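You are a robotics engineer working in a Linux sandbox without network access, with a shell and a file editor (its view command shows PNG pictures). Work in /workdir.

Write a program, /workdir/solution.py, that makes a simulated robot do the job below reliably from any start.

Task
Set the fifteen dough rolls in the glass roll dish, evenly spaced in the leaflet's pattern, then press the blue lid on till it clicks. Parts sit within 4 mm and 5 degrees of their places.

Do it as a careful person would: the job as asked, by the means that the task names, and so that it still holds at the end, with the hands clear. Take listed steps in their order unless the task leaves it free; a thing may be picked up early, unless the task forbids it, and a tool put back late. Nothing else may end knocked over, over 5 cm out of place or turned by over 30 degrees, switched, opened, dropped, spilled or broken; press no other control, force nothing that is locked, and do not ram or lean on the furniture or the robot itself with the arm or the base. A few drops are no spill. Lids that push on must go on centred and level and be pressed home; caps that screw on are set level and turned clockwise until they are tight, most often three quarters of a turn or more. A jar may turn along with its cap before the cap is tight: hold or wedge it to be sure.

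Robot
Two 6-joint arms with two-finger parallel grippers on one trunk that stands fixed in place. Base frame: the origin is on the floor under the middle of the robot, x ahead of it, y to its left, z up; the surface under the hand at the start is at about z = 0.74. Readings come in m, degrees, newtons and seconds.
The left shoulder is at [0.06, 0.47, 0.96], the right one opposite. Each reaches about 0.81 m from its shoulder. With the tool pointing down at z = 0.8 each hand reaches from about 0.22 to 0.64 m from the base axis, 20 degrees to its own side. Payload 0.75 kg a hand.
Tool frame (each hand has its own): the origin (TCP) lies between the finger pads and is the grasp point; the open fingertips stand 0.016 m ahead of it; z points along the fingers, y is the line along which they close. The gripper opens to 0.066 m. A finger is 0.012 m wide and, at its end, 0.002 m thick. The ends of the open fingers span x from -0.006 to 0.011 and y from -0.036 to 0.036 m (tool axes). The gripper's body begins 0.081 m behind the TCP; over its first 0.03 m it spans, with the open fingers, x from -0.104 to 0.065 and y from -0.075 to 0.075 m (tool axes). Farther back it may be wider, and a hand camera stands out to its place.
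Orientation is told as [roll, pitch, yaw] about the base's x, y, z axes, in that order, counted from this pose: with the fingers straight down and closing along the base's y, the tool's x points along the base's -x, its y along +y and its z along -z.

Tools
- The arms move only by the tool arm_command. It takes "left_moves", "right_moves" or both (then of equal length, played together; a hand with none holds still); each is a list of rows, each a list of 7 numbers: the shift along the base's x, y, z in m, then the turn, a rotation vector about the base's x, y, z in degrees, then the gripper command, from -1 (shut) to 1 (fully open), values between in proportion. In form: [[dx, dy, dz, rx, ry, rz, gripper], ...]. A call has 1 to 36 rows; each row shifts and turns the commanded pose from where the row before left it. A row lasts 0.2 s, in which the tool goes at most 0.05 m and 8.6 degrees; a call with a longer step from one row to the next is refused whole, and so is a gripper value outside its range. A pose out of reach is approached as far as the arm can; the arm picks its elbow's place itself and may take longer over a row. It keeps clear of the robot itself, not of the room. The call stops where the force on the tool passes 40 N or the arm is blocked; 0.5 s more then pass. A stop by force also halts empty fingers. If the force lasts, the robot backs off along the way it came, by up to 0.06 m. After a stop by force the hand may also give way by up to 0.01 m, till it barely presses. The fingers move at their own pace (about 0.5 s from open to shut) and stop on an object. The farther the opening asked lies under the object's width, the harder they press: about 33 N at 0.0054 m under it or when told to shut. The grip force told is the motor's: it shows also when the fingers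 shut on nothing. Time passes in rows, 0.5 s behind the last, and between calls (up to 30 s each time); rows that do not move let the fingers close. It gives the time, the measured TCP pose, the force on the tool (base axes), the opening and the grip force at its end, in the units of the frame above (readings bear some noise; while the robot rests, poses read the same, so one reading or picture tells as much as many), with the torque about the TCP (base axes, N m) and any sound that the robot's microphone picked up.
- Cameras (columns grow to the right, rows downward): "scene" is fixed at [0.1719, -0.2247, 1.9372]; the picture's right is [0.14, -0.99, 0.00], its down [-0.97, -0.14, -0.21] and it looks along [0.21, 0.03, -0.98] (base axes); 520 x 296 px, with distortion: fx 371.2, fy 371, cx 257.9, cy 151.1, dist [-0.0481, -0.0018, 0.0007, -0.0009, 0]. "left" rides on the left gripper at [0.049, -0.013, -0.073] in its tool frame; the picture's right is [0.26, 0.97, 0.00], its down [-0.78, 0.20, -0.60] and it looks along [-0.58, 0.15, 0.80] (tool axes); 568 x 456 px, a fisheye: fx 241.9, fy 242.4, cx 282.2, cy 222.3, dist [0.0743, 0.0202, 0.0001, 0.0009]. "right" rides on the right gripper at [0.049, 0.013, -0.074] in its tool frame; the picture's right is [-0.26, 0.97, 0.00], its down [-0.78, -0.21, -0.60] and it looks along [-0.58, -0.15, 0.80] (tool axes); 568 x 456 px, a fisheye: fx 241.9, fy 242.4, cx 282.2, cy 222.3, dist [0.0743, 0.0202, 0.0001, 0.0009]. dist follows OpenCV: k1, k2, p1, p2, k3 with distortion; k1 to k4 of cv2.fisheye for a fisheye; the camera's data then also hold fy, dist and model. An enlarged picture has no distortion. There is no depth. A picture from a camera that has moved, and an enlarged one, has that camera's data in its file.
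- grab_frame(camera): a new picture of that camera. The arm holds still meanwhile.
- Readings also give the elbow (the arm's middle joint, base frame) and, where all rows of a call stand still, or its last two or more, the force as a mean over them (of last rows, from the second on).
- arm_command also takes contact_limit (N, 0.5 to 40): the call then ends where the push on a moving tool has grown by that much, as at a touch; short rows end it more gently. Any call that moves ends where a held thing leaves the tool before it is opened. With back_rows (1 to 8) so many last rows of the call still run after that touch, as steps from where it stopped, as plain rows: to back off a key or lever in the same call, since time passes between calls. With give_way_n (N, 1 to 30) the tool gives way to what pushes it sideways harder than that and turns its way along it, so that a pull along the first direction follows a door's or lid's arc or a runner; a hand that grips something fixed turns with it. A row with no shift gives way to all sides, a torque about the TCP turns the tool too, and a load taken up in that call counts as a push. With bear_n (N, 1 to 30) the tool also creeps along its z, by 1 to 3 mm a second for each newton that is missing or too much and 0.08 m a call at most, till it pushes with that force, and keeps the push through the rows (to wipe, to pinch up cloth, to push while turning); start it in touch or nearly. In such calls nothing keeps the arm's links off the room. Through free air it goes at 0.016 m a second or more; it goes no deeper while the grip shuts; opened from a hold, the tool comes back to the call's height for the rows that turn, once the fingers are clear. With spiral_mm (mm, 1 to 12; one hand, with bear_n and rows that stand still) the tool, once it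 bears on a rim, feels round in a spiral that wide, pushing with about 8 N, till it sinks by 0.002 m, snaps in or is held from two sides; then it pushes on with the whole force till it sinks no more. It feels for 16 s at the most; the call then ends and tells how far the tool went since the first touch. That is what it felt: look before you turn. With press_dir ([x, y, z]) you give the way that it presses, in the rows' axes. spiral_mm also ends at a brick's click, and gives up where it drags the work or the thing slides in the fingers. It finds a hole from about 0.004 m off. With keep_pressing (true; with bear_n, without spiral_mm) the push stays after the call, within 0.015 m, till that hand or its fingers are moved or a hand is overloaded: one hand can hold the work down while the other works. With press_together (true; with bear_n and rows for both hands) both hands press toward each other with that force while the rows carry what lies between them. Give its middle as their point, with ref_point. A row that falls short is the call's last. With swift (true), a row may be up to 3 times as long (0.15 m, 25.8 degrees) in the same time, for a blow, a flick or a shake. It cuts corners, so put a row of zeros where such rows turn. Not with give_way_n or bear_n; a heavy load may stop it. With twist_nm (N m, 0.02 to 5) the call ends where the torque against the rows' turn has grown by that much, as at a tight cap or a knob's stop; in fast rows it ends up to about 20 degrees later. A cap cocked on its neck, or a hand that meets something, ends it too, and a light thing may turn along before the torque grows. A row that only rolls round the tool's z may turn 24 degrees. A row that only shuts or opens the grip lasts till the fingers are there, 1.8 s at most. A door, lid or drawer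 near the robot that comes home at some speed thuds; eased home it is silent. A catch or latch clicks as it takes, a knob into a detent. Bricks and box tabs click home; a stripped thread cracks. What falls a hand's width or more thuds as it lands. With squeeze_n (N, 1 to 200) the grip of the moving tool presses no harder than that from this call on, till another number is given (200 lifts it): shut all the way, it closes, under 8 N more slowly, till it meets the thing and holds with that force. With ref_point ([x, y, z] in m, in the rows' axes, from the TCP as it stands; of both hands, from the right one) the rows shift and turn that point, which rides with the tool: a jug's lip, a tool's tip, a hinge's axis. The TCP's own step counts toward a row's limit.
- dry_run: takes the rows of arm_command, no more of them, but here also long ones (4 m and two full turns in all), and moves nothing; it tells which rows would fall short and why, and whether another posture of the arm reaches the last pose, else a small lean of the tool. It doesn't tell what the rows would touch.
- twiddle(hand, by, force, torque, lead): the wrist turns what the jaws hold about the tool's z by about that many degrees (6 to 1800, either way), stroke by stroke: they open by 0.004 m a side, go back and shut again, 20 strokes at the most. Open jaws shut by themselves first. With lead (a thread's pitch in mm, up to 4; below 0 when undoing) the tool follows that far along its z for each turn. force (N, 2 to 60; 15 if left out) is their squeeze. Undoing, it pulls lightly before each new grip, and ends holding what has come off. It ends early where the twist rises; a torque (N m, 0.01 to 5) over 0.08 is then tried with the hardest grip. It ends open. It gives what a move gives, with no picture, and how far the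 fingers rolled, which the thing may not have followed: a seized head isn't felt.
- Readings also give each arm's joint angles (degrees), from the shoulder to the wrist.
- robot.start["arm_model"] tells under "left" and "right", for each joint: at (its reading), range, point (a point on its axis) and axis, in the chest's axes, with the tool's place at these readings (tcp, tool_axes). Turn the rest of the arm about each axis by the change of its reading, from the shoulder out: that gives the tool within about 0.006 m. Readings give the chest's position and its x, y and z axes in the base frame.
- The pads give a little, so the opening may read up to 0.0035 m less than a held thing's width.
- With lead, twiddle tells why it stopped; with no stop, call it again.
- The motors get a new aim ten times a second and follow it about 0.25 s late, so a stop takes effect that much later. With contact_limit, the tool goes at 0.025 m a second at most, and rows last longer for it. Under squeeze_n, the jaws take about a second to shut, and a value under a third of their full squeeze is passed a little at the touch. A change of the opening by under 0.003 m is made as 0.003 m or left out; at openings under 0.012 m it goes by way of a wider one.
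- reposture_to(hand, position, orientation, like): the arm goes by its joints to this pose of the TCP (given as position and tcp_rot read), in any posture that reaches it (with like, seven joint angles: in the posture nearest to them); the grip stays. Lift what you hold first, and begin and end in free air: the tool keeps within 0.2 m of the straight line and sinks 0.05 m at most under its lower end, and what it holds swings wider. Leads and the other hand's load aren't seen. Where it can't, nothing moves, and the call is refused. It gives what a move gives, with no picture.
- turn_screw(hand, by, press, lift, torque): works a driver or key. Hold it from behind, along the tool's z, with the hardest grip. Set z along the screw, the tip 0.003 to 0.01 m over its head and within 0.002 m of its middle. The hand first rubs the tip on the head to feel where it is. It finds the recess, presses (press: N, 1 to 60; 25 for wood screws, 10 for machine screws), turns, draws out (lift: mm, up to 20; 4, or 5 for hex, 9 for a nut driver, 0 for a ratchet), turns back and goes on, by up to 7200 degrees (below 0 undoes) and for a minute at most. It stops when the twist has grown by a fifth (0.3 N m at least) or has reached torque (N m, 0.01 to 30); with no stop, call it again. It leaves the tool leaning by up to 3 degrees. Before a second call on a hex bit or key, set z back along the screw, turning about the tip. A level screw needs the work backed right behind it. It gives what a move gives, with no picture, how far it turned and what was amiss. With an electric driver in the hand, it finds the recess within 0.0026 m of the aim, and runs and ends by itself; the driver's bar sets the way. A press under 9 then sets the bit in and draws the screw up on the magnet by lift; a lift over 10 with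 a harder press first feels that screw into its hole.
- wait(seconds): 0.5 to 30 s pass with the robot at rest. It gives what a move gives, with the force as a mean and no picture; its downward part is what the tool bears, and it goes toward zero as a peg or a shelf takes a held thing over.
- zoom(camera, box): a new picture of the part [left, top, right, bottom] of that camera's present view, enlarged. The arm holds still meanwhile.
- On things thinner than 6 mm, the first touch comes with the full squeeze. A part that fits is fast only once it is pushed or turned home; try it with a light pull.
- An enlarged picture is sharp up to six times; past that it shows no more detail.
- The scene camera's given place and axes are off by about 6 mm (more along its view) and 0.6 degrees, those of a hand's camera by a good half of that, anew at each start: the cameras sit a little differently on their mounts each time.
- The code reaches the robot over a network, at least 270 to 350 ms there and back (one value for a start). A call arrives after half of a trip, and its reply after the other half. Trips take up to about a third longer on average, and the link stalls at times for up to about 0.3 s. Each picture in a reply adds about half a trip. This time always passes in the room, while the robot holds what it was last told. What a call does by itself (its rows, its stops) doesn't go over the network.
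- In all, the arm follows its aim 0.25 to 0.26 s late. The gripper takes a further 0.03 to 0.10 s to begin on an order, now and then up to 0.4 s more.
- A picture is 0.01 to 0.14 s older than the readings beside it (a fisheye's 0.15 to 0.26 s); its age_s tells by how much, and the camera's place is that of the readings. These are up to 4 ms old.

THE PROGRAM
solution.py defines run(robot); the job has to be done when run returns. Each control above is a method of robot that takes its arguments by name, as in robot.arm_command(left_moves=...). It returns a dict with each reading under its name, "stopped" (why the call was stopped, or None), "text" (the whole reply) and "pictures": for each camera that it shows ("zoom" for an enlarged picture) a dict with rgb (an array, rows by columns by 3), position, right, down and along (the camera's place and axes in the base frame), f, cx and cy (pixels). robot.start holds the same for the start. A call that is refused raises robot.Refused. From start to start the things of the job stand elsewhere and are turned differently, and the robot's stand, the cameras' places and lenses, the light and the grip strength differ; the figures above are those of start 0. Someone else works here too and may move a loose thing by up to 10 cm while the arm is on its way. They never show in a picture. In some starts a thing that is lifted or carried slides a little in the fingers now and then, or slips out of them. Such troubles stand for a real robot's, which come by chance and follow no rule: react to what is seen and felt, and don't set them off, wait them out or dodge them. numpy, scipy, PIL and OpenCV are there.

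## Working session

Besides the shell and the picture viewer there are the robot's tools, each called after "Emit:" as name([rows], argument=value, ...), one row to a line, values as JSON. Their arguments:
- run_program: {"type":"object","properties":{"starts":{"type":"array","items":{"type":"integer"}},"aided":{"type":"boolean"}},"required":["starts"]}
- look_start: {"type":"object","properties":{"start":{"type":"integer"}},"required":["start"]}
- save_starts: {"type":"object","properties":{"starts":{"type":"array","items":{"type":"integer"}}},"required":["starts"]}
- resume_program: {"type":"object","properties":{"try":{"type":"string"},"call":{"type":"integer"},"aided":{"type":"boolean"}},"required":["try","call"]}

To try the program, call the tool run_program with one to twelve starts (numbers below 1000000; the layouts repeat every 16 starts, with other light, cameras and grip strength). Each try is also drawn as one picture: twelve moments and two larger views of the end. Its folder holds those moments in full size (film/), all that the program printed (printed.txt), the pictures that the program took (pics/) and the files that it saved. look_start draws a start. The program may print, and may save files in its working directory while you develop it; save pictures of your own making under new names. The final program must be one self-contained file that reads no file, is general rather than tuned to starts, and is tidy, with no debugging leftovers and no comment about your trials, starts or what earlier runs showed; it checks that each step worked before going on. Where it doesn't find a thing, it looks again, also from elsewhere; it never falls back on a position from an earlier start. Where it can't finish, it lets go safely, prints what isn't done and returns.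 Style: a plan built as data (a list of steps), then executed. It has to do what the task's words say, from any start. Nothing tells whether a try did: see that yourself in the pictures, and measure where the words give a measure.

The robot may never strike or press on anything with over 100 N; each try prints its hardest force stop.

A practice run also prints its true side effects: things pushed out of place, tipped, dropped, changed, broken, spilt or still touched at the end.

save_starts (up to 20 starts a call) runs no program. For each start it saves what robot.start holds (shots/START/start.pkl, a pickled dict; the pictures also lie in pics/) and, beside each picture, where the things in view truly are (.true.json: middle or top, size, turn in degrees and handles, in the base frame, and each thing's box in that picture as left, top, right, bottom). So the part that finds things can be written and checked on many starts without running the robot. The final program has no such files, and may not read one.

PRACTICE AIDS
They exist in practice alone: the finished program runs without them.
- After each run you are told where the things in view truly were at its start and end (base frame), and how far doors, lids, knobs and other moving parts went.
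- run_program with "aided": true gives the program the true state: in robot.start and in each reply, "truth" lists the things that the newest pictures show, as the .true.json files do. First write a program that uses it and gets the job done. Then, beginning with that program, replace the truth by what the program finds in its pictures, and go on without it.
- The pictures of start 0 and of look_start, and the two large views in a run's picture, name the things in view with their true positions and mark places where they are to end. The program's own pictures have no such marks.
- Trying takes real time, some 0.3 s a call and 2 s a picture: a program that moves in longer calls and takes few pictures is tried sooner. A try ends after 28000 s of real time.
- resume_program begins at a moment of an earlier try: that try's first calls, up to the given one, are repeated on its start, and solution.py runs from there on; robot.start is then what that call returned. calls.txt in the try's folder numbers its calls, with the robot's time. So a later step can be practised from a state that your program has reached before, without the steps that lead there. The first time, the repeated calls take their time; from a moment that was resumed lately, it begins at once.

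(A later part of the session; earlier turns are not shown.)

View /workdir/view/scene0.png

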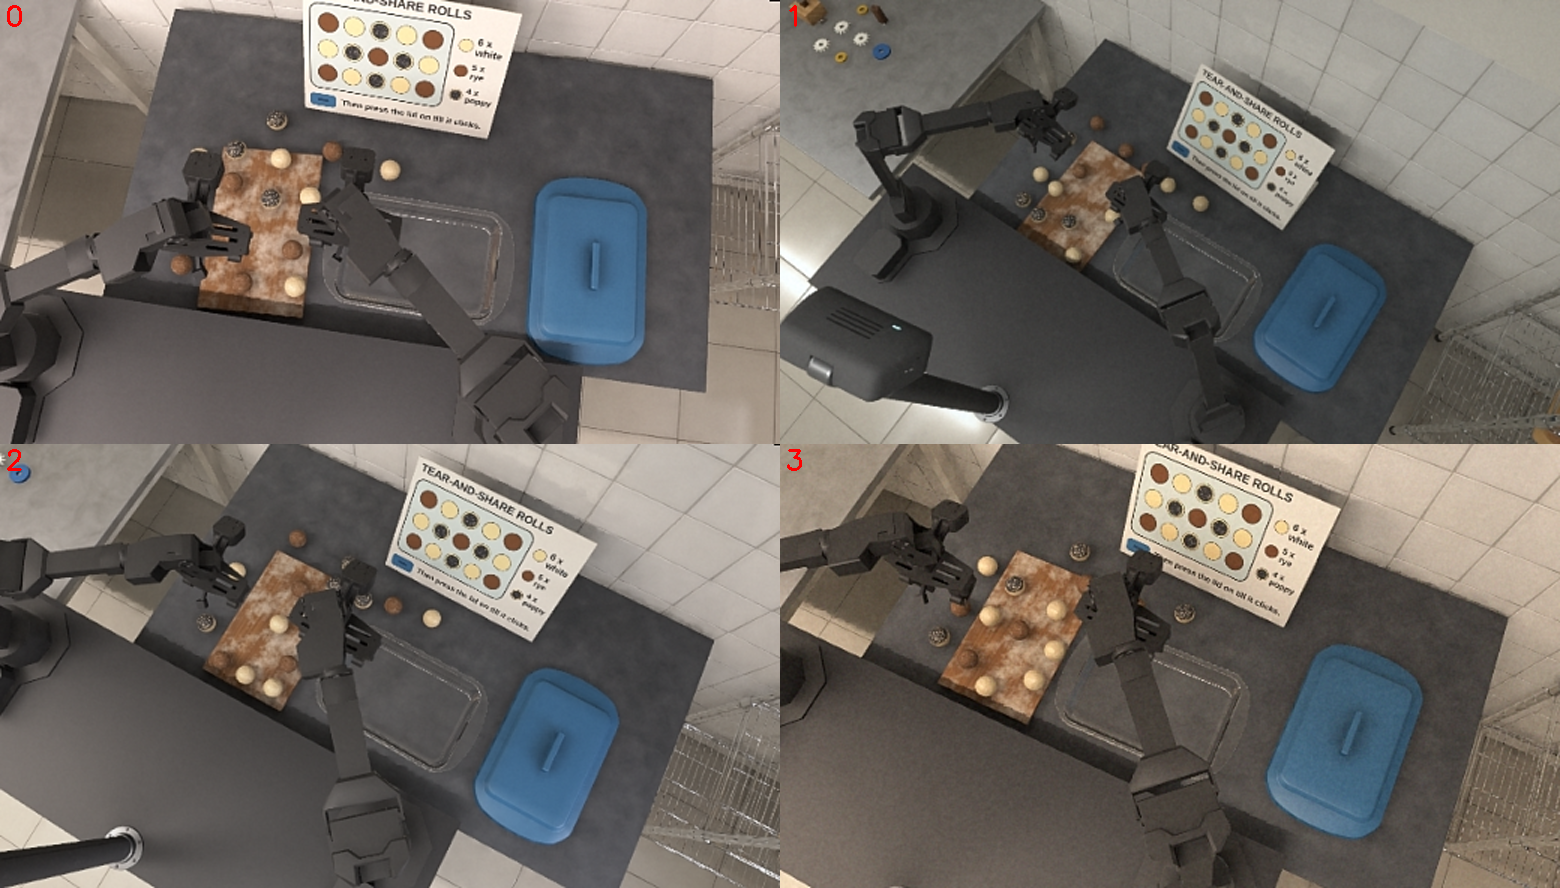

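View /workdir/view/scene1.png

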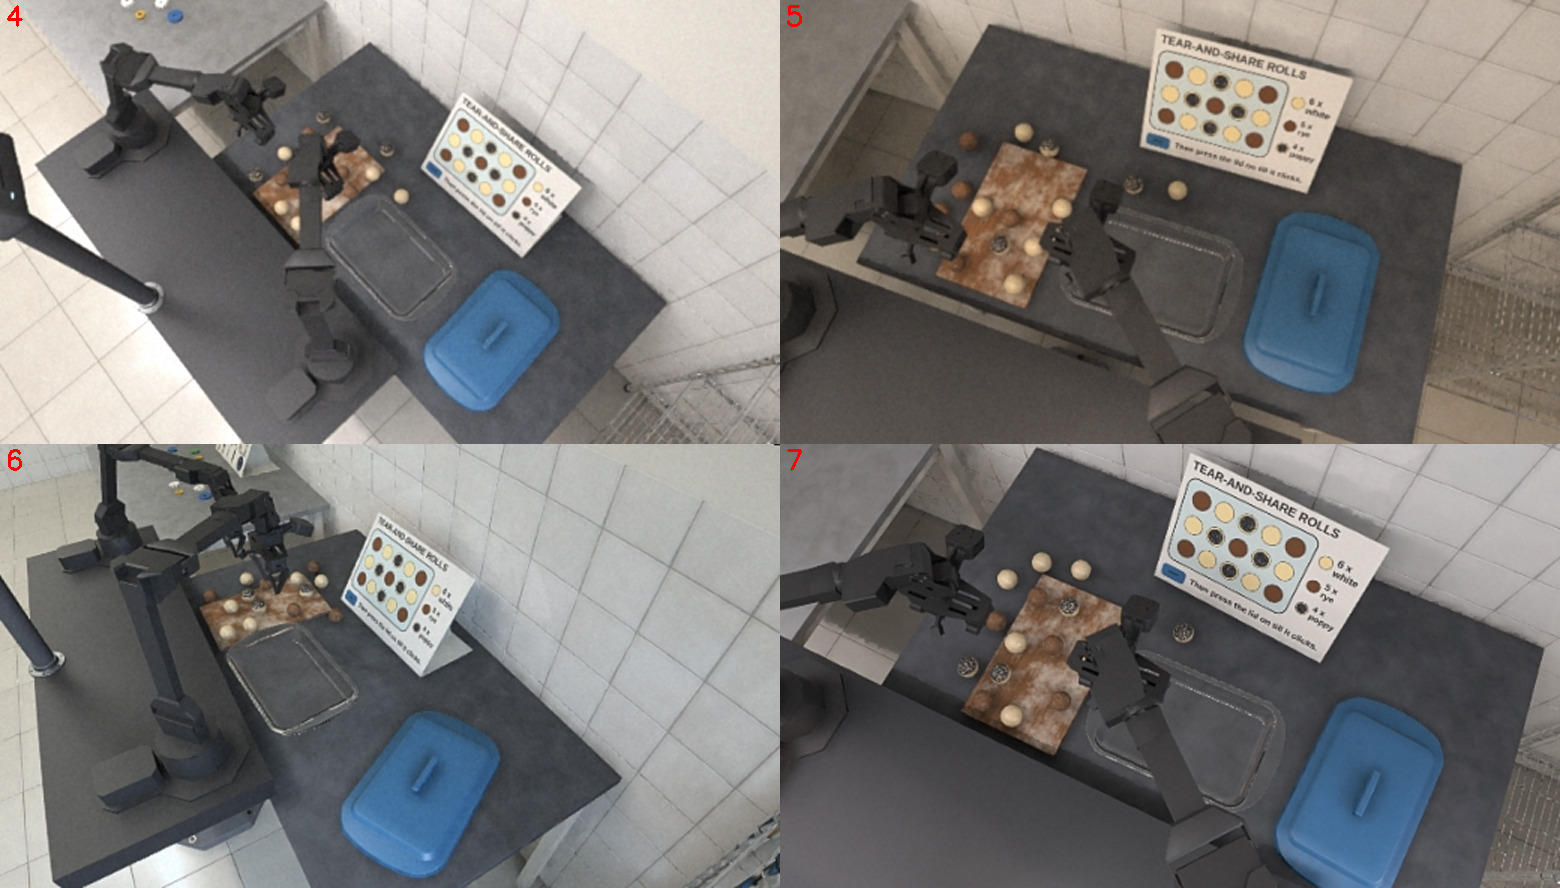

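View /workdir/view/scene2.png

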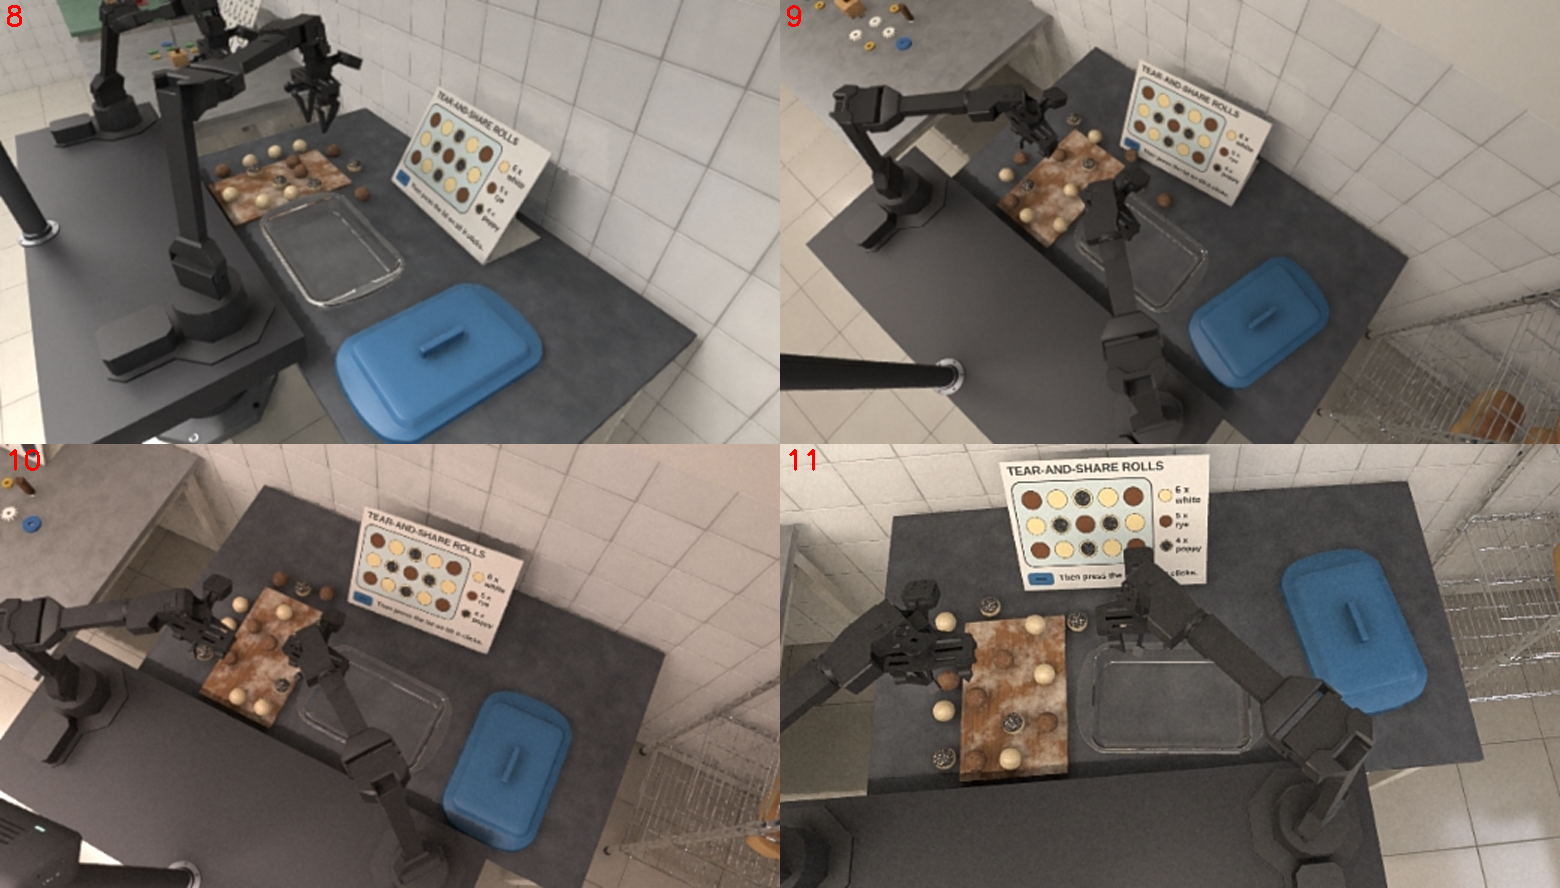

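View /workdir/view/scene3.png

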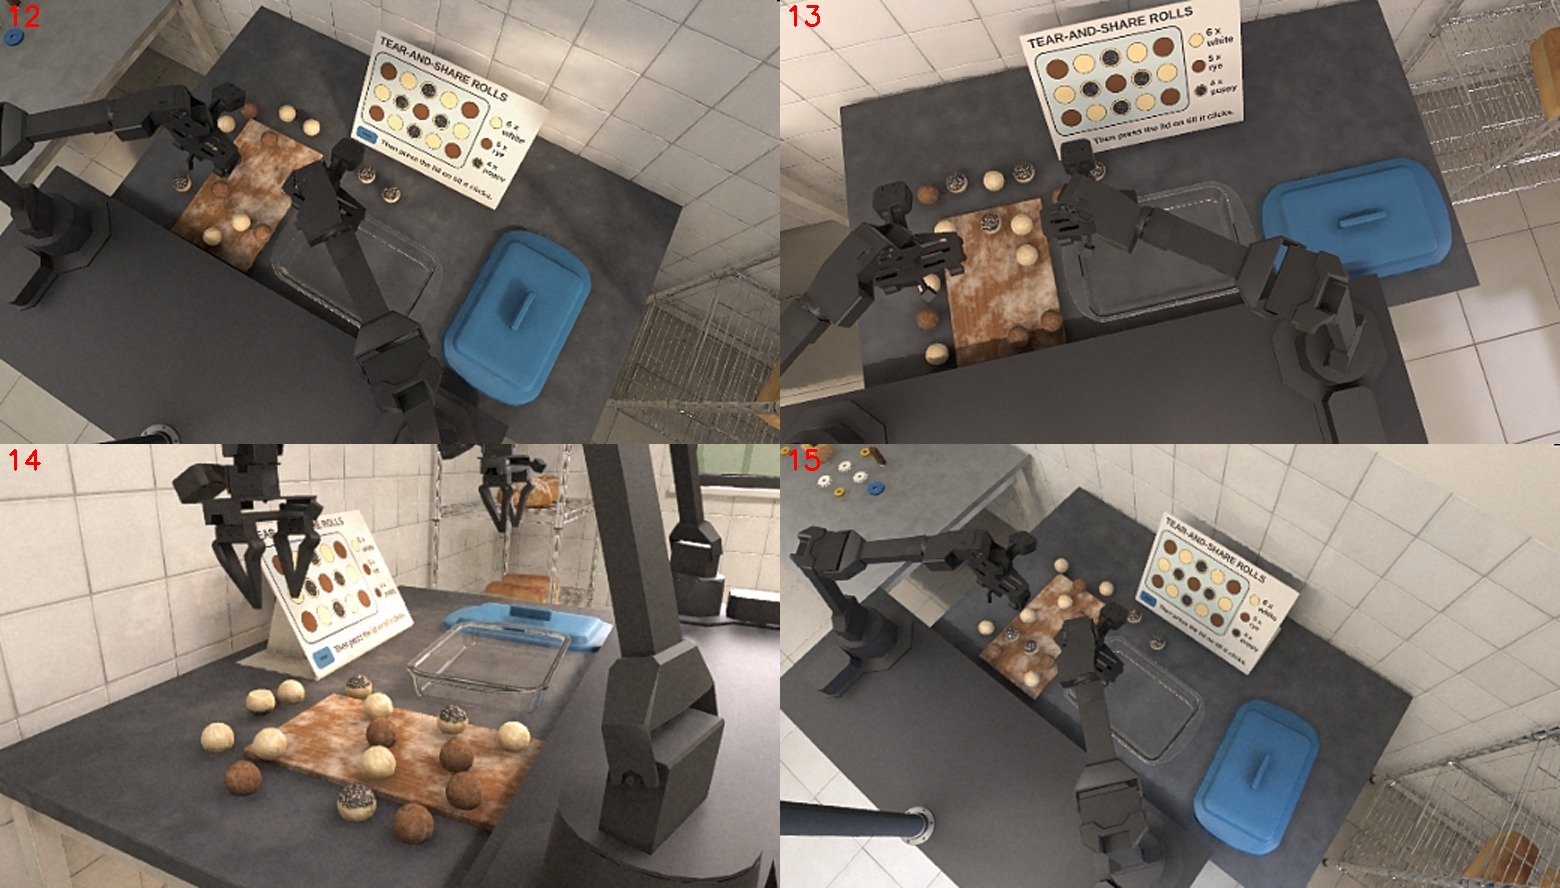

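View /workdir/view/right0.png

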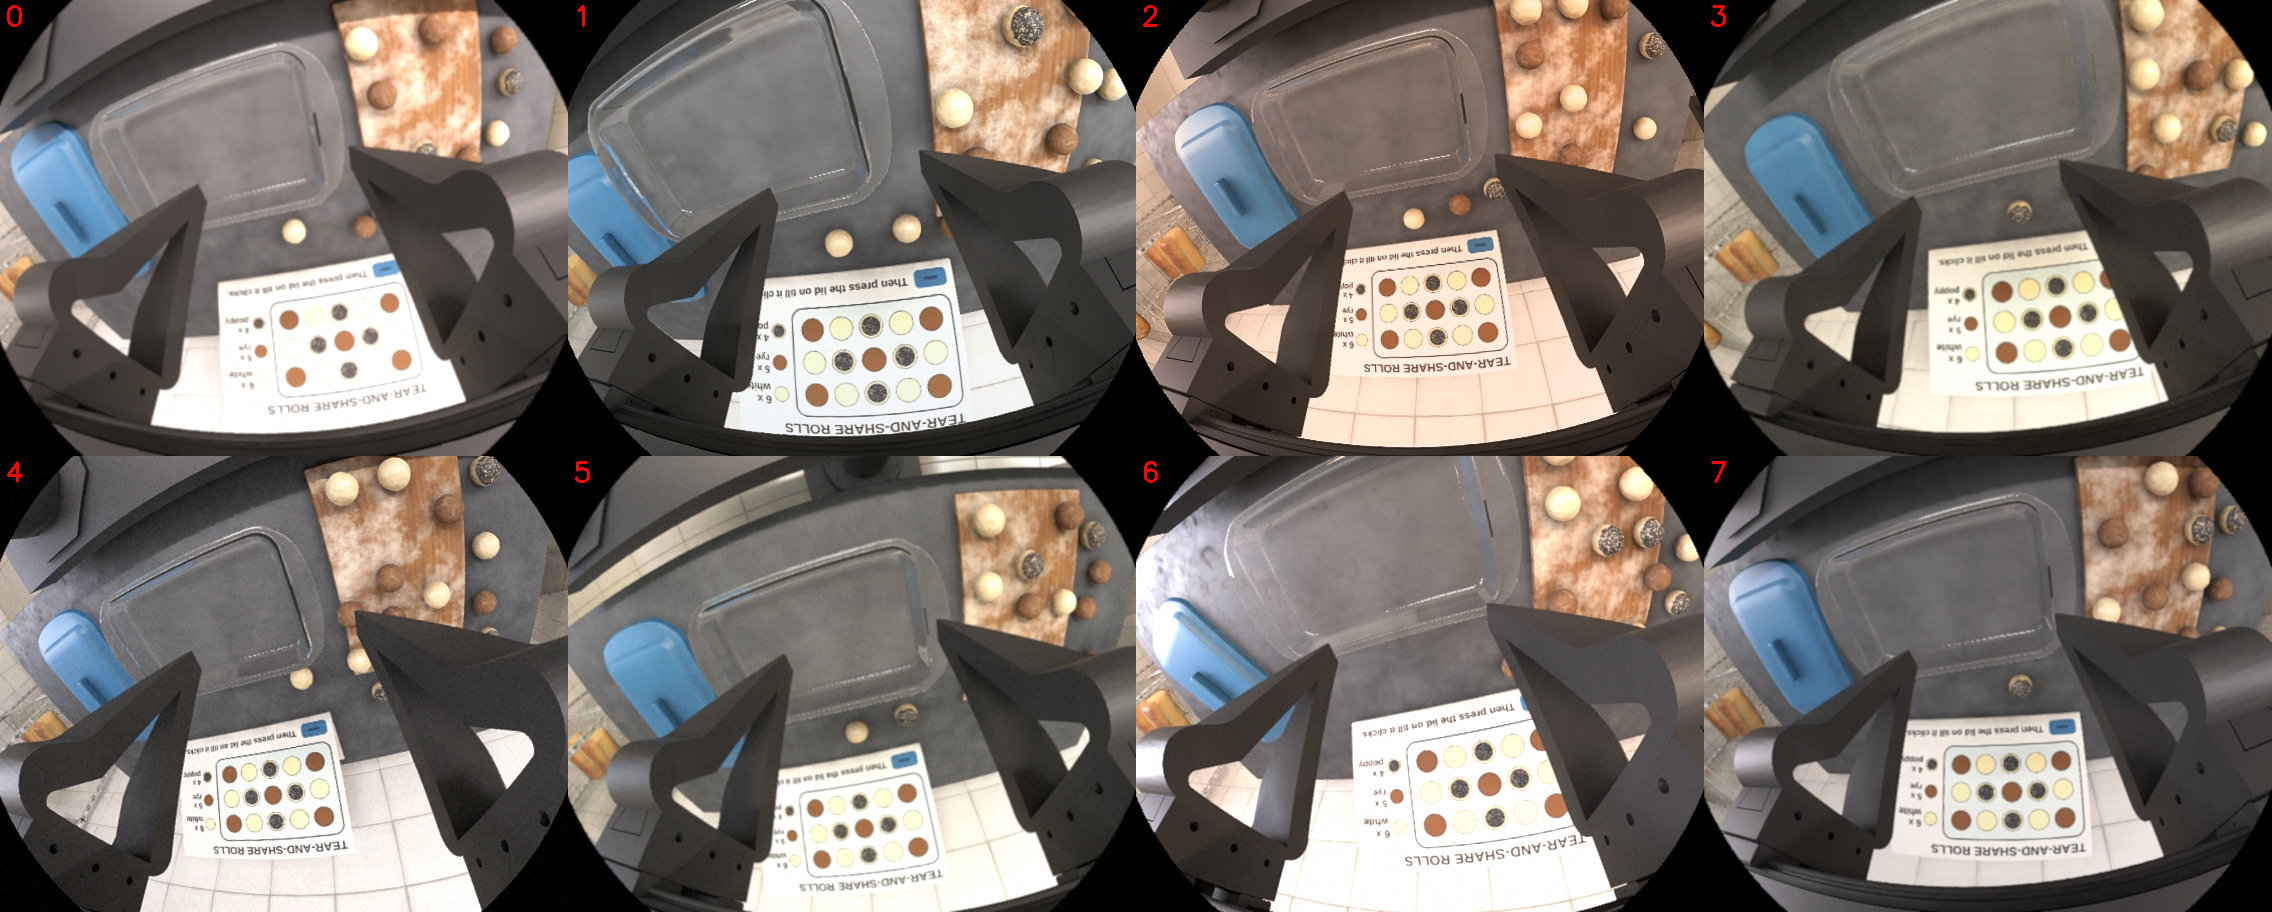

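```bash
cd /workdir && python3 -c "
import pickle,numpy as np
from scipy.spatial.transform import Rotation as Ro
np.set_printoptions(precision=4,suppress=True,linewidth=200)
for i in range(16):
    s=pickle.load(open(f'shots/{i}/start.pkl','rb'))
    for h in ('left','right'):
        p=s['pictures'][h]
        R=Ro.from_euler('xyz',s[h+'_tcp_rot'],degrees=True).as_matrix()@np.diag([-1,1,-1])
        print(i,h,s[h+'_position'],R.T@(p['position']-s[h+'_position']),R.T@p['along'],p['f'],p['fy'],p['cx'],p['cy'],p['dist'],p['rgb'].shape[:2], s['arm_model'][h]['point'][0])
"
```

```text
0 left [0.2804, 0.0696, 1.0768] [ 0.0492 -0.0128 -0.0729] [-0.5775  0.1519  0.8021] 241.9 242.4 282.2 222.3 [0.0743 0.0202 0.0001 0.0009] (456, 568) [0.06, 0.47, -0.0481]
0 right [0.3229, -0.143, 1.045] [ 0.0481  0.0129 -0.0737] [-0.5775 -0.1543  0.8018] 241.9 242.4 282.2 222.3 [0.0743 0.0202 0.0001 0.0009] (456, 568) [0.06, -0.47, -0.048]
1 left [0.3576, 0.2164, 1.0129] [ 0.0489 -0.0129 -0.0735] [-0.5767  0.1529  0.8025] 241.9 242.4 282.2 222.3 [0.0743 0.0202 0.0001 0.0009] (456, 568) [0.06, 0.47, -0.048]
1 right [0.3466, -0.0624, 0.9637] [ 0.0486  0.013  -0.0739] [-0.5765 -0.1521  0.8029] 241.9 242.4 282.2 222.3 [0.0743 0.0202 0.0001 0.0009] (456, 568) [0.06, -0.47, -0.0481]
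2 left [0.3489, 0.0481, 0.9863] [ 0.0482 -0.0127 -0.0735] [-0.5776  0.1532  0.8018] 241.9 242.4 282.2 222.3 [0.0743 0.0202 0.0001 0.0009] (456, 568) [0.06, 0.47, -0.0481]
2 right [0.3356, -0.2489, 1.0897] [ 0.0482  0.0126 -0.0739] [-0.578  -0.1536  0.8014] 241.9 242.4 282.2 222.3 [0.0743 0.0202 0.0001 0.0009] (456, 568) [0.06, -0.47, -0.048]
3 left [0.3278, 0.1315, 1.023] [ 0.0489 -0.0129 -0.0737] [-0.5768  0.152   0.8026] 241.9 242.4 282.2 222.3 [0.0743 0.0202 0.0001 0.0009] (456, 568) [0.06, 0.47, -0.048]
3 right [0.3623, -0.2061, 1.0354] [ 0.049   0.013  -0.0738] [-0.5764 -0.153   0.8027] 241.9 242.4 282.2 222.3 [0.0743 0.0202 0.0001 0.0009] (456, 568) [0.06, -0.47, -0.0481]
4 left [0.2815, 0.061, 1.0623] [ 0.0485 -0.0124 -0.0737] [-0.5762  0.1546  0.8027] 241.9 242.4 282.2 222.3 [0.0743 0.0202 0.0001 0.0009] (456, 568) [0.06, 0.47, -0.0481]
4 right [0.3084, -0.1723, 1.0685] [ 0.0481  0.0127 -0.0738] [-0.5766 -0.1501  0.8031] 241.9 242.4 282.2 222.3 [0.0743 0.0202 0.0001 0.0009] (456, 568) [0.06, -0.47, -0.048]
5 left [0.2673, 0.1099, 1.0766] [ 0.0483 -0.0132 -0.0738] [-0.5763  0.1527  0.8027] 241.9 242.4 282.2 222.3 [0.0743 0.0202 0.0001 0.0009] (456, 568) [0.06, 0.47, -0.0481]
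5 right [0.3245, -0.1388, 1.028] [ 0.0488  0.0126 -0.0738] [-0.5767 -0.1534  0.8023] 241.9 242.4 282.2 222.3 [0.0743 0.0202 0.0001 0.0009] (456, 568) [0.06, -0.47, -0.048]
6 left [0.3431, 0.0789, 0.9636] [ 0.0493 -0.0127 -0.0735] [-0.5761  0.1517  0.8031] 241.9 242.4 282.2 222.3 [0.0743 0.0202 0.0001 0.0009] (456, 568) [0.06, 0.47, -0.0481]
6 right [0.3544, -0.2198, 1.0257] [ 0.0485  0.0133 -0.0741] [-0.5759 -0.1544  0.8028] 241.9 242.4 282.2 222.3 [0.0743 0.0202 0.0001 0.0009] (456, 568) [0.06, -0.47, -0.048]
7 left [0.3177, 0.1548, 1.0383] [ 0.0481 -0.0124 -0.0733] [-0.5765  0.1532  0.8026] 241.9 242.4 282.2 222.3 [0.0743 0.0202 0.0001 0.0009] (456, 568) [0.06, 0.47, -0.048]
7 right [0.319, -0.1506, 1.0437] [ 0.0478  0.0127 -0.0739] [-0.5754 -0.1528  0.8033] 241.9 242.4 282.2 222.3 [0.0743 0.0202 0.0001 0.0009] (456, 568) [0.06, -0.47, -0.0481]
8 left [0.2872, 0.0265, 1.0564] [ 0.0483 -0.0134 -0.0734] [-0.5757  0.154   0.8029] 241.9 242.4 282.2 222.3 [0.0743 0.0202 0.0001 0.0009] (456, 568) [0.06, 0.47, -0.0481]
8 right [0.4035, -0.2579, 1.0512] [ 0.0488  0.0126 -0.0736] [-0.5773 -0.152   0.8023] 241.9 242.4 282.2 222.3 [0.0743 0.0202 0.0001 0.0009] (456, 568) [0.06, -0.47, -0.048]
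9 left [0.377, 0.1778, 1.0064] [ 0.0483 -0.013  -0.0737] [-0.5774  0.154   0.8019] 241.9 242.4 282.2 222.3 [0.0743 0.0202 0.0001 0.0009] (456, 568) [0.06, 0.47, -0.0481]
9 right [0.3281, -0.1294, 1.0363] [ 0.0488  0.0124 -0.0737] [-0.5788 -0.1509  0.8014] 241.9 242.4 282.2 222.3 [0.0743 0.0202 0.0001 0.0009] (456, 568) [0.06, -0.47, -0.048]
10 left [0.2599, 0.1262, 1.0873] [ 0.0481 -0.0124 -0.0733] [-0.5755  0.1529  0.8034] 241.9 242.4 282.2 222.3 [0.0743 0.0202 0.0001 0.0009] (456, 568) [0.06, 0.47, -0.048]
10 right [0.3439, -0.075, 0.9639] [ 0.0478  0.0129 -0.074 ] [-0.5752 -0.1532  0.8035] 241.9 242.4 282.2 222.3 [0.0743 0.0202 0.0001 0.0009] (456, 568) [0.06, -0.47, -0.0481]
11 left [0.3278, 0.1305, 1.0395] [ 0.0481 -0.0128 -0.0736] [-0.5773  0.1518  0.8023] 241.9 242.4 282.2 222.3 [0.0743 0.0202 0.0001 0.0009] (456, 568) [0.06, 0.47, -0.048]
11 right [0.3668, -0.199, 1.0263] [ 0.0481  0.0122 -0.0742] [-0.5784 -0.1537  0.8012] 241.9 242.4 282.2 222.3 [0.0743 0.0202 0.0001 0.0009] (456, 568) [0.06, -0.47, -0.0481]
12 left [0.3209, 0.1479, 1.0339] [ 0.0483 -0.013  -0.0737] [-0.5752  0.1523  0.8037] 241.9 242.4 282.2 222.3 [0.0743 0.0202 0.0001 0.0009] (456, 568) [0.06, 0.47, -0.048]
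12 right [0.3354, -0.1075, 1.0315] [ 0.0487  0.0123 -0.0736] [-0.5764 -0.1522  0.8029] 241.9 242.4 282.2 222.3 [0.0743 0.0202 0.0001 0.0009] (456, 568) [0.06, -0.47, -0.0481]
13 left [0.3148, 0.1613, 1.0435] [ 0.0482 -0.0131 -0.0733] [-0.578   0.1533  0.8014] 241.9 242.4 282.2 222.3 [0.0743 0.0202 0.0001 0.0009] (456, 568) [0.06, 0.47, -0.048]
13 right [0.337, -0.1038, 1.0009] [ 0.0485  0.0123 -0.074 ] [-0.5782 -0.1521  0.8015] 241.9 242.4 282.2 222.3 [0.0743 0.0202 0.0001 0.0009] (456, 568) [0.06, -0.47, -0.0481]
14 left [0.4726, 0.3249, 0.987] [ 0.0484 -0.0125 -0.0733] [-0.577   0.1531  0.8022] 241.9 242.4 282.2 222.3 [0.0743 0.0202 0.0001 0.0009] (456, 568) [0.06, 0.47, -0.0481]
14 right [0.3393, -0.0959, 1.0324] [ 0.0481  0.0126 -0.0737] [-0.5774 -0.1518  0.8022] 241.9 242.4 282.2 222.3 [0.0743 0.0202 0.0001 0.0009] (456, 568) [0.06, -0.47, -0.048]
15 left [0.3347, 0.1111, 1.0465] [ 0.0487 -0.0122 -0.0735] [-0.5759  0.1531  0.803 ] 241.9 242.4 282.2 222.3 [0.0743 0.0202 0.0001 0.0009] (456, 568) [0.06, 0.47, -0.0481]
15 right [0.3144, -0.1609, 1.0524] [ 0.0481  0.0128 -0.074 ] [-0.5759 -0.1516  0.8034] 241.9 242.4 282.2 222.3 [0.0743 0.0202 0.0001 0.0009] (456, 568) [0.06, -0.47, -0.048]
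```

```bash
cd /workdir && python3 -c "import torch" 2>&1; pip list 2>/dev/null | head -40; which gcc g++ cc; cat > dev/base.py <<'E'
import pickle
import numpy as np
from scipy.spatial.transform import Rotation as Ro
DOWN=np.diag([-1.,1,-1])
def rot(rpy): return Ro.from_euler('xyz',rpy,degrees=True).as_matrix()@DOWN
def rpy(R): return Ro.from_matrix(R@DOWN).as_euler('xyz',degrees=True)
class Rec:
    def __init__(s,robot):
        s.r=robot; s.log=[('start',{},robot.start)]; s.last=robot.start
        s.cmd={h:(np.array(robot.start[h+'_position']),rot(robot.start[h+'_tcp_rot'])) for h in('left','right')}
        s.g={'left':1,'right':1}
    def call(s,name,tag='',**k):
        o=getattr(s.r,name)(**k); s.log.append((name+':'+tag,k,o))
        if 'left_position' in o: s.last=o
        return o
    def save(s): pickle.dump(s.log,open('log.pkl','wb'))
    def rows(s,h,p,R,step=0.03,ang=6,g=None):
        p0,R0=s.cmd[h]; d=np.array(p)-p0; w=Ro.from_matrix(R@R0.T).as_rotvec(degrees=True)
        n=int(max(1,np.ceil(np.linalg.norm(d)/step),np.ceil(np.linalg.norm(w)/ang)))
        if g is not None: s.g[h]=g
        s.cmd[h]=(np.array(p,float),R)
        return [[*map(float,d/n),*map(float,w/n),s.g[h]] for _ in range(n)]
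    def go(s,h,p,r,step=0.03,g=None,hold=1,**k):
        R=rot(r) if np.ndim(r)==1 else r
        rows=s.rows(h,p,R,step,g=g)+[[0,0,0,0,0,0,s.g[h]]]*hold
        for i in range(0,len(rows),36):
            o=s.call('arm_command',**{h+'_moves':rows[i:i+36]},**k)
        print(h,'cmd',np.round(p,4),np.round(rpy(R),1),'err',np.round((np.array(o[h+'_position'])-p)*1000,1),np.round(Ro.from_matrix(rot(o[h+'_tcp_rot'])@R.T).as_rotvec(degrees=True),1),'F',o[h+'_force'],'w',o[h+'_width'],o['stopped'],'t',o['time_s'],list(o.get('pictures',{})))
        return o
E
cat dev/base.py > solution.py; cat >> solution.py <<'E'
def run(robot):
    b=Rec(robot)
    print(robot.start.keys())
    o=b.go('left',[0.35,0.3,1.05],[0,0,0]); print(o['text']); print(o.keys())
    o=b.go('right',[0.35,-0.26,1.0],[0,0,0])
    b.call('grab_frame',camera='right')
    o=b.call('zoom',camera='right',box=[180,230,440,440]); print(o['text']); print({k:v for k,v in o['pictures']['zoom'].items() if k!='rgb'},o['pictures']['zoom']['rgb'].shape)
    o=b.go('right',[0.33,-0.26,0.95],[0,25,0])
    o=b.call('grab_frame',camera='right'); print(o['text'])
    o=b.go('right',[0.35,-0.26,0.85],[0,0,0])
    b.call('grab_frame',camera='right')
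    o=b.go('right',[0.35,-0.26,0.79],[0,0,0])
    b.call('grab_frame',camera='right')
    p=np.array([0.35,-0.26,0.79])
    for ax in range(3):
        for d in [1,1,1,1,2,2,-1,-1,-1,-1,-2,-2,-2,-2,4]:
            p[ax]+=d/1000
            o=b.go('right',p.copy(),[0,0,0],hold=0)
    o=b.go('right',[0.35,-0.26,0.95],[0,0,0])
    o=b.go('right',[0.40,-0.62,0.92],[0,0,0])
    b.call('grab_frame',camera='right')
    b.call('grab_frame',camera='scene')
    o=b.call('zoom',camera='scene',box=[205,115,355,230]); print(o['text']);print({k:v for k,v in o['pictures']['zoom'].items() if k!='rgb'},o['pictures']['zoom']['rgb'].shape)
    b.call('zoom',camera='scene',box=[195,0,355,100])
    o=b.call('dry_run',right_moves=[[0.1,0.7,-0.1,0,0,0,1]]); print(o)
    b.save()
E
```

```text
Traceback (most recent call last):
  File "<string>", line 1, in <module>
    import torch
ModuleNotFoundError: No module named 'torch'which: no gcc in (/usr/local/sbin:/usr/local/bin:/usr/sbin:/usr/bin:/sbin:/bin)
which: no g++ in (/usr/local/sbin:/usr/local/bin:/usr/sbin:/usr/bin:/sbin:/bin)
which: no cc in (/usr/local/sbin:/usr/local/bin:/usr/sbin:/usr/bin:/sbin:/bin)
```

Emit:
run_program(starts=[0], aided=true)

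```text
start 0: the program ran to its end; ended at 67 s after 62 calls; force stops 0; side effects: none; picture: runs/003_start0/film.png
truly, at the start (base frame, m): glass roll dish middle [0.353, -0.263, 0.767], turned -91.0 degrees; rye dough roll middle [0.462, 0.161, 0.77], turned 60.0 degrees; white dough roll middle [0.258, -0.015, 0.77], turned 129.0 degrees; poppy seed dough roll middle [0.535, 0.167, 0.77], turned 90.0 degrees; white dough roll middle [0.509, 0.249, 0.758], turned -139.0 degrees; rye dough roll middle [0.25, 0.096, 0.77], turned 77.0 degrees; white dough roll middle [0.541, -0.176, 0.758], turned 112.0 degrees; poppy seed dough roll middle [0.436, 0.07, 0.77], turned 97.0 degrees; rye dough roll middle [0.269, 0.236, 0.758], turned -99.0 degrees; poppy seed dough roll middle [0.622, 0.094, 0.758], turned -128.0 degrees; white dough roll middle [0.453, -0.014, 0.77], turned 158.0 degrees; rye dough roll middle [0.333, 0.004, 0.77], turned 0.0 degrees; white dough roll middle [0.427, 0.233, 0.758], turned -89.0 degrees; poppy seed dough roll middle [0.338, 0.255, 0.758], turned -2.0 degrees; white dough roll middle [0.529, 0.065, 0.77], turned -157.0 degrees; rye dough roll middle [0.566, -0.043, 0.758], turned -24.0 degrees
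truly, at the end (base frame, m): glass roll dish middle [0.353, -0.263, 0.767], turned -91.0 degrees; rye dough roll middle [0.462, 0.161, 0.77], turned 60.0 degrees; white dough roll middle [0.258, -0.015, 0.77], turned 129.0 degrees; poppy seed dough roll middle [0.535, 0.167, 0.77], turned 90.0 degrees; white dough roll middle [0.509, 0.249, 0.758], turned -139.0 degrees; rye dough roll middle [0.25, 0.096, 0.77], turned 77.0 degrees; white dough roll middle [0.541, -0.176, 0.758], turned 112.0 degrees; poppy seed dough roll middle [0.436, 0.07, 0.77], turned 97.0 degrees; rye dough roll middle [0.269, 0.236, 0.758], turned -99.0 degrees; poppy seed dough roll middle [0.622, 0.094, 0.758], turned -128.0 degrees; white dough roll middle [0.453, -0.014, 0.77], turned 158.0 degrees; rye dough roll middle [0.333, 0.004, 0.77], turned 0.0 degrees; white dough roll middle [0.427, 0.233, 0.758], turned -89.0 degrees; poppy seed dough roll middle [0.338, 0.255, 0.758], turned -2.0 degrees; white dough roll middle [0.529, 0.065, 0.77], turned -157.0 degrees; rye dough roll middle [0.566, -0.043, 0.758], turned -24.0 degrees
shoulder); short by 0.121 m and 0.0 degrees; no clear posture reaches the last pose from here)', 'truth': [{'name': 'glass roll dish', 'centre': [0.353, -0.263, 0.767], 'size': [0.394, 0.238, 0.055], 'yaw': -91.0, 'tilt': 0, 'foot_top_z': [0.74, 0.795]}, {'name': 'rye dough roll', 'centre': [0.462, 0.161, 0.77], 'size': [0.044, 0.044, 0.036], 'yaw': 60.0, 'tilt': 0, 'foot_top_z': [0.752, 0.788]}, {'name': 'white dough roll', 'centre': [0.258, -0.015, 0.77], 'size': [0.044, 0.044, 0.036], 'yaw': 129.0, 'tilt': 0, 'foot_top_z': [0.752, 0.788]}, {'name': 'poppy seed dough roll', 'centre': [0.535, 0.167, 0.77], 'size': [0.044, 0.044, 0.036], 'yaw': 90.0, 'tilt':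 0, 'foot_top_z': [0.752, 0.788]}, {'name': 'white dough roll', 'centre': [0.509, 0.249, 0.758], 'size': [0.044, 0.044, 0.036], 'yaw': -139.0, 'tilt': 0, 'foot_top_z': [0.74, 0.776]}, {'name': 'rye dough roll', 'centre': [0.25, 0.096, 0.77], 'size': [0.044, 0.044, 0.036], 'yaw': 77.0, 'tilt': 0, 'foot_top_z': [0.752, 0.788]}, {'name': 'white dough roll', 'centre': [0.541, -0.176, 0.758], 'size': [0.044, 0.044, 0.036], 'yaw': 112.0, 'tilt': 0, 'foot_top_z': [0.74, 0.776]}, {'name': 'poppy seed dough roll', 'centre': [0.436, 0.07, 0.77], 'size': [0.044, 0.044, 0.036], 'yaw': 97.0, 'tilt': 0, 'foot_top_z': [0.752, 0.788]}, {'name': 'rye dough roll', 'centre': [0.269, 0.236, 0.758], 'size': [0.044, 0.044, 0.036], 'yaw': -99.0, 'tilt': 0, 'foot_top_z': [0.74, 0.776]}, {'name': 'poppy seed dough roll', 'centre': [0.622, 0.094, 0.758], 'size': [0.044, 0.044, 0.036], 'yaw': -128.0, 'tilt': 0, 'foot_top_z': [0.74, 0.776]}, {'name': 'white dough roll', 'centre': [0.453, -0.014, 0.77], 'size': [0.044, 0.044, 0.036], 'yaw': 158.0, 'tilt': 0, 'foot_top_z': [0.752, 0.788]}, {'name': 'rye dough roll', 'centre': [0.333, 0.004, 0.77], 'size': [0.044, 0.044, 0.036], 'yaw': 0.0, 'tilt': 0, 'foot_top_z': [0.752, 0.788]}, {'name': 'white dough roll', 'centre': [0.427, 0.233, 0.758], 'size': [0.044, 0.044, 0.036], 'yaw': -89.0, 'tilt': 0, 'foot_top_z': [0.74, 0.776]}, {'name': 'poppy seed dough roll', 'centre': [0.338, 0.255, 0.758], 'size': [0.044, 0.044, 0.036], 'yaw': -2.0, 'tilt': 0, 'foot_top_z': [0.74, 0.776]}, {'name': 'white dough roll', 'centre': [0.529, 0.065, 0.77], 'size': [0.044, 0.044, 0.036], 'yaw': -157.0, 'tilt': 0, 'foot_top_z': [0.752, 0.788]}, {'name': 'rye dough roll', 'centre': [0.566, -0.043, 0.758], 'size': [0.044, 0.044, 0.036], 'yaw': -24.0, 'tilt': 0, 'foot_top_z':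 [0.74, 0.776]}], 'pictures': {}}
```

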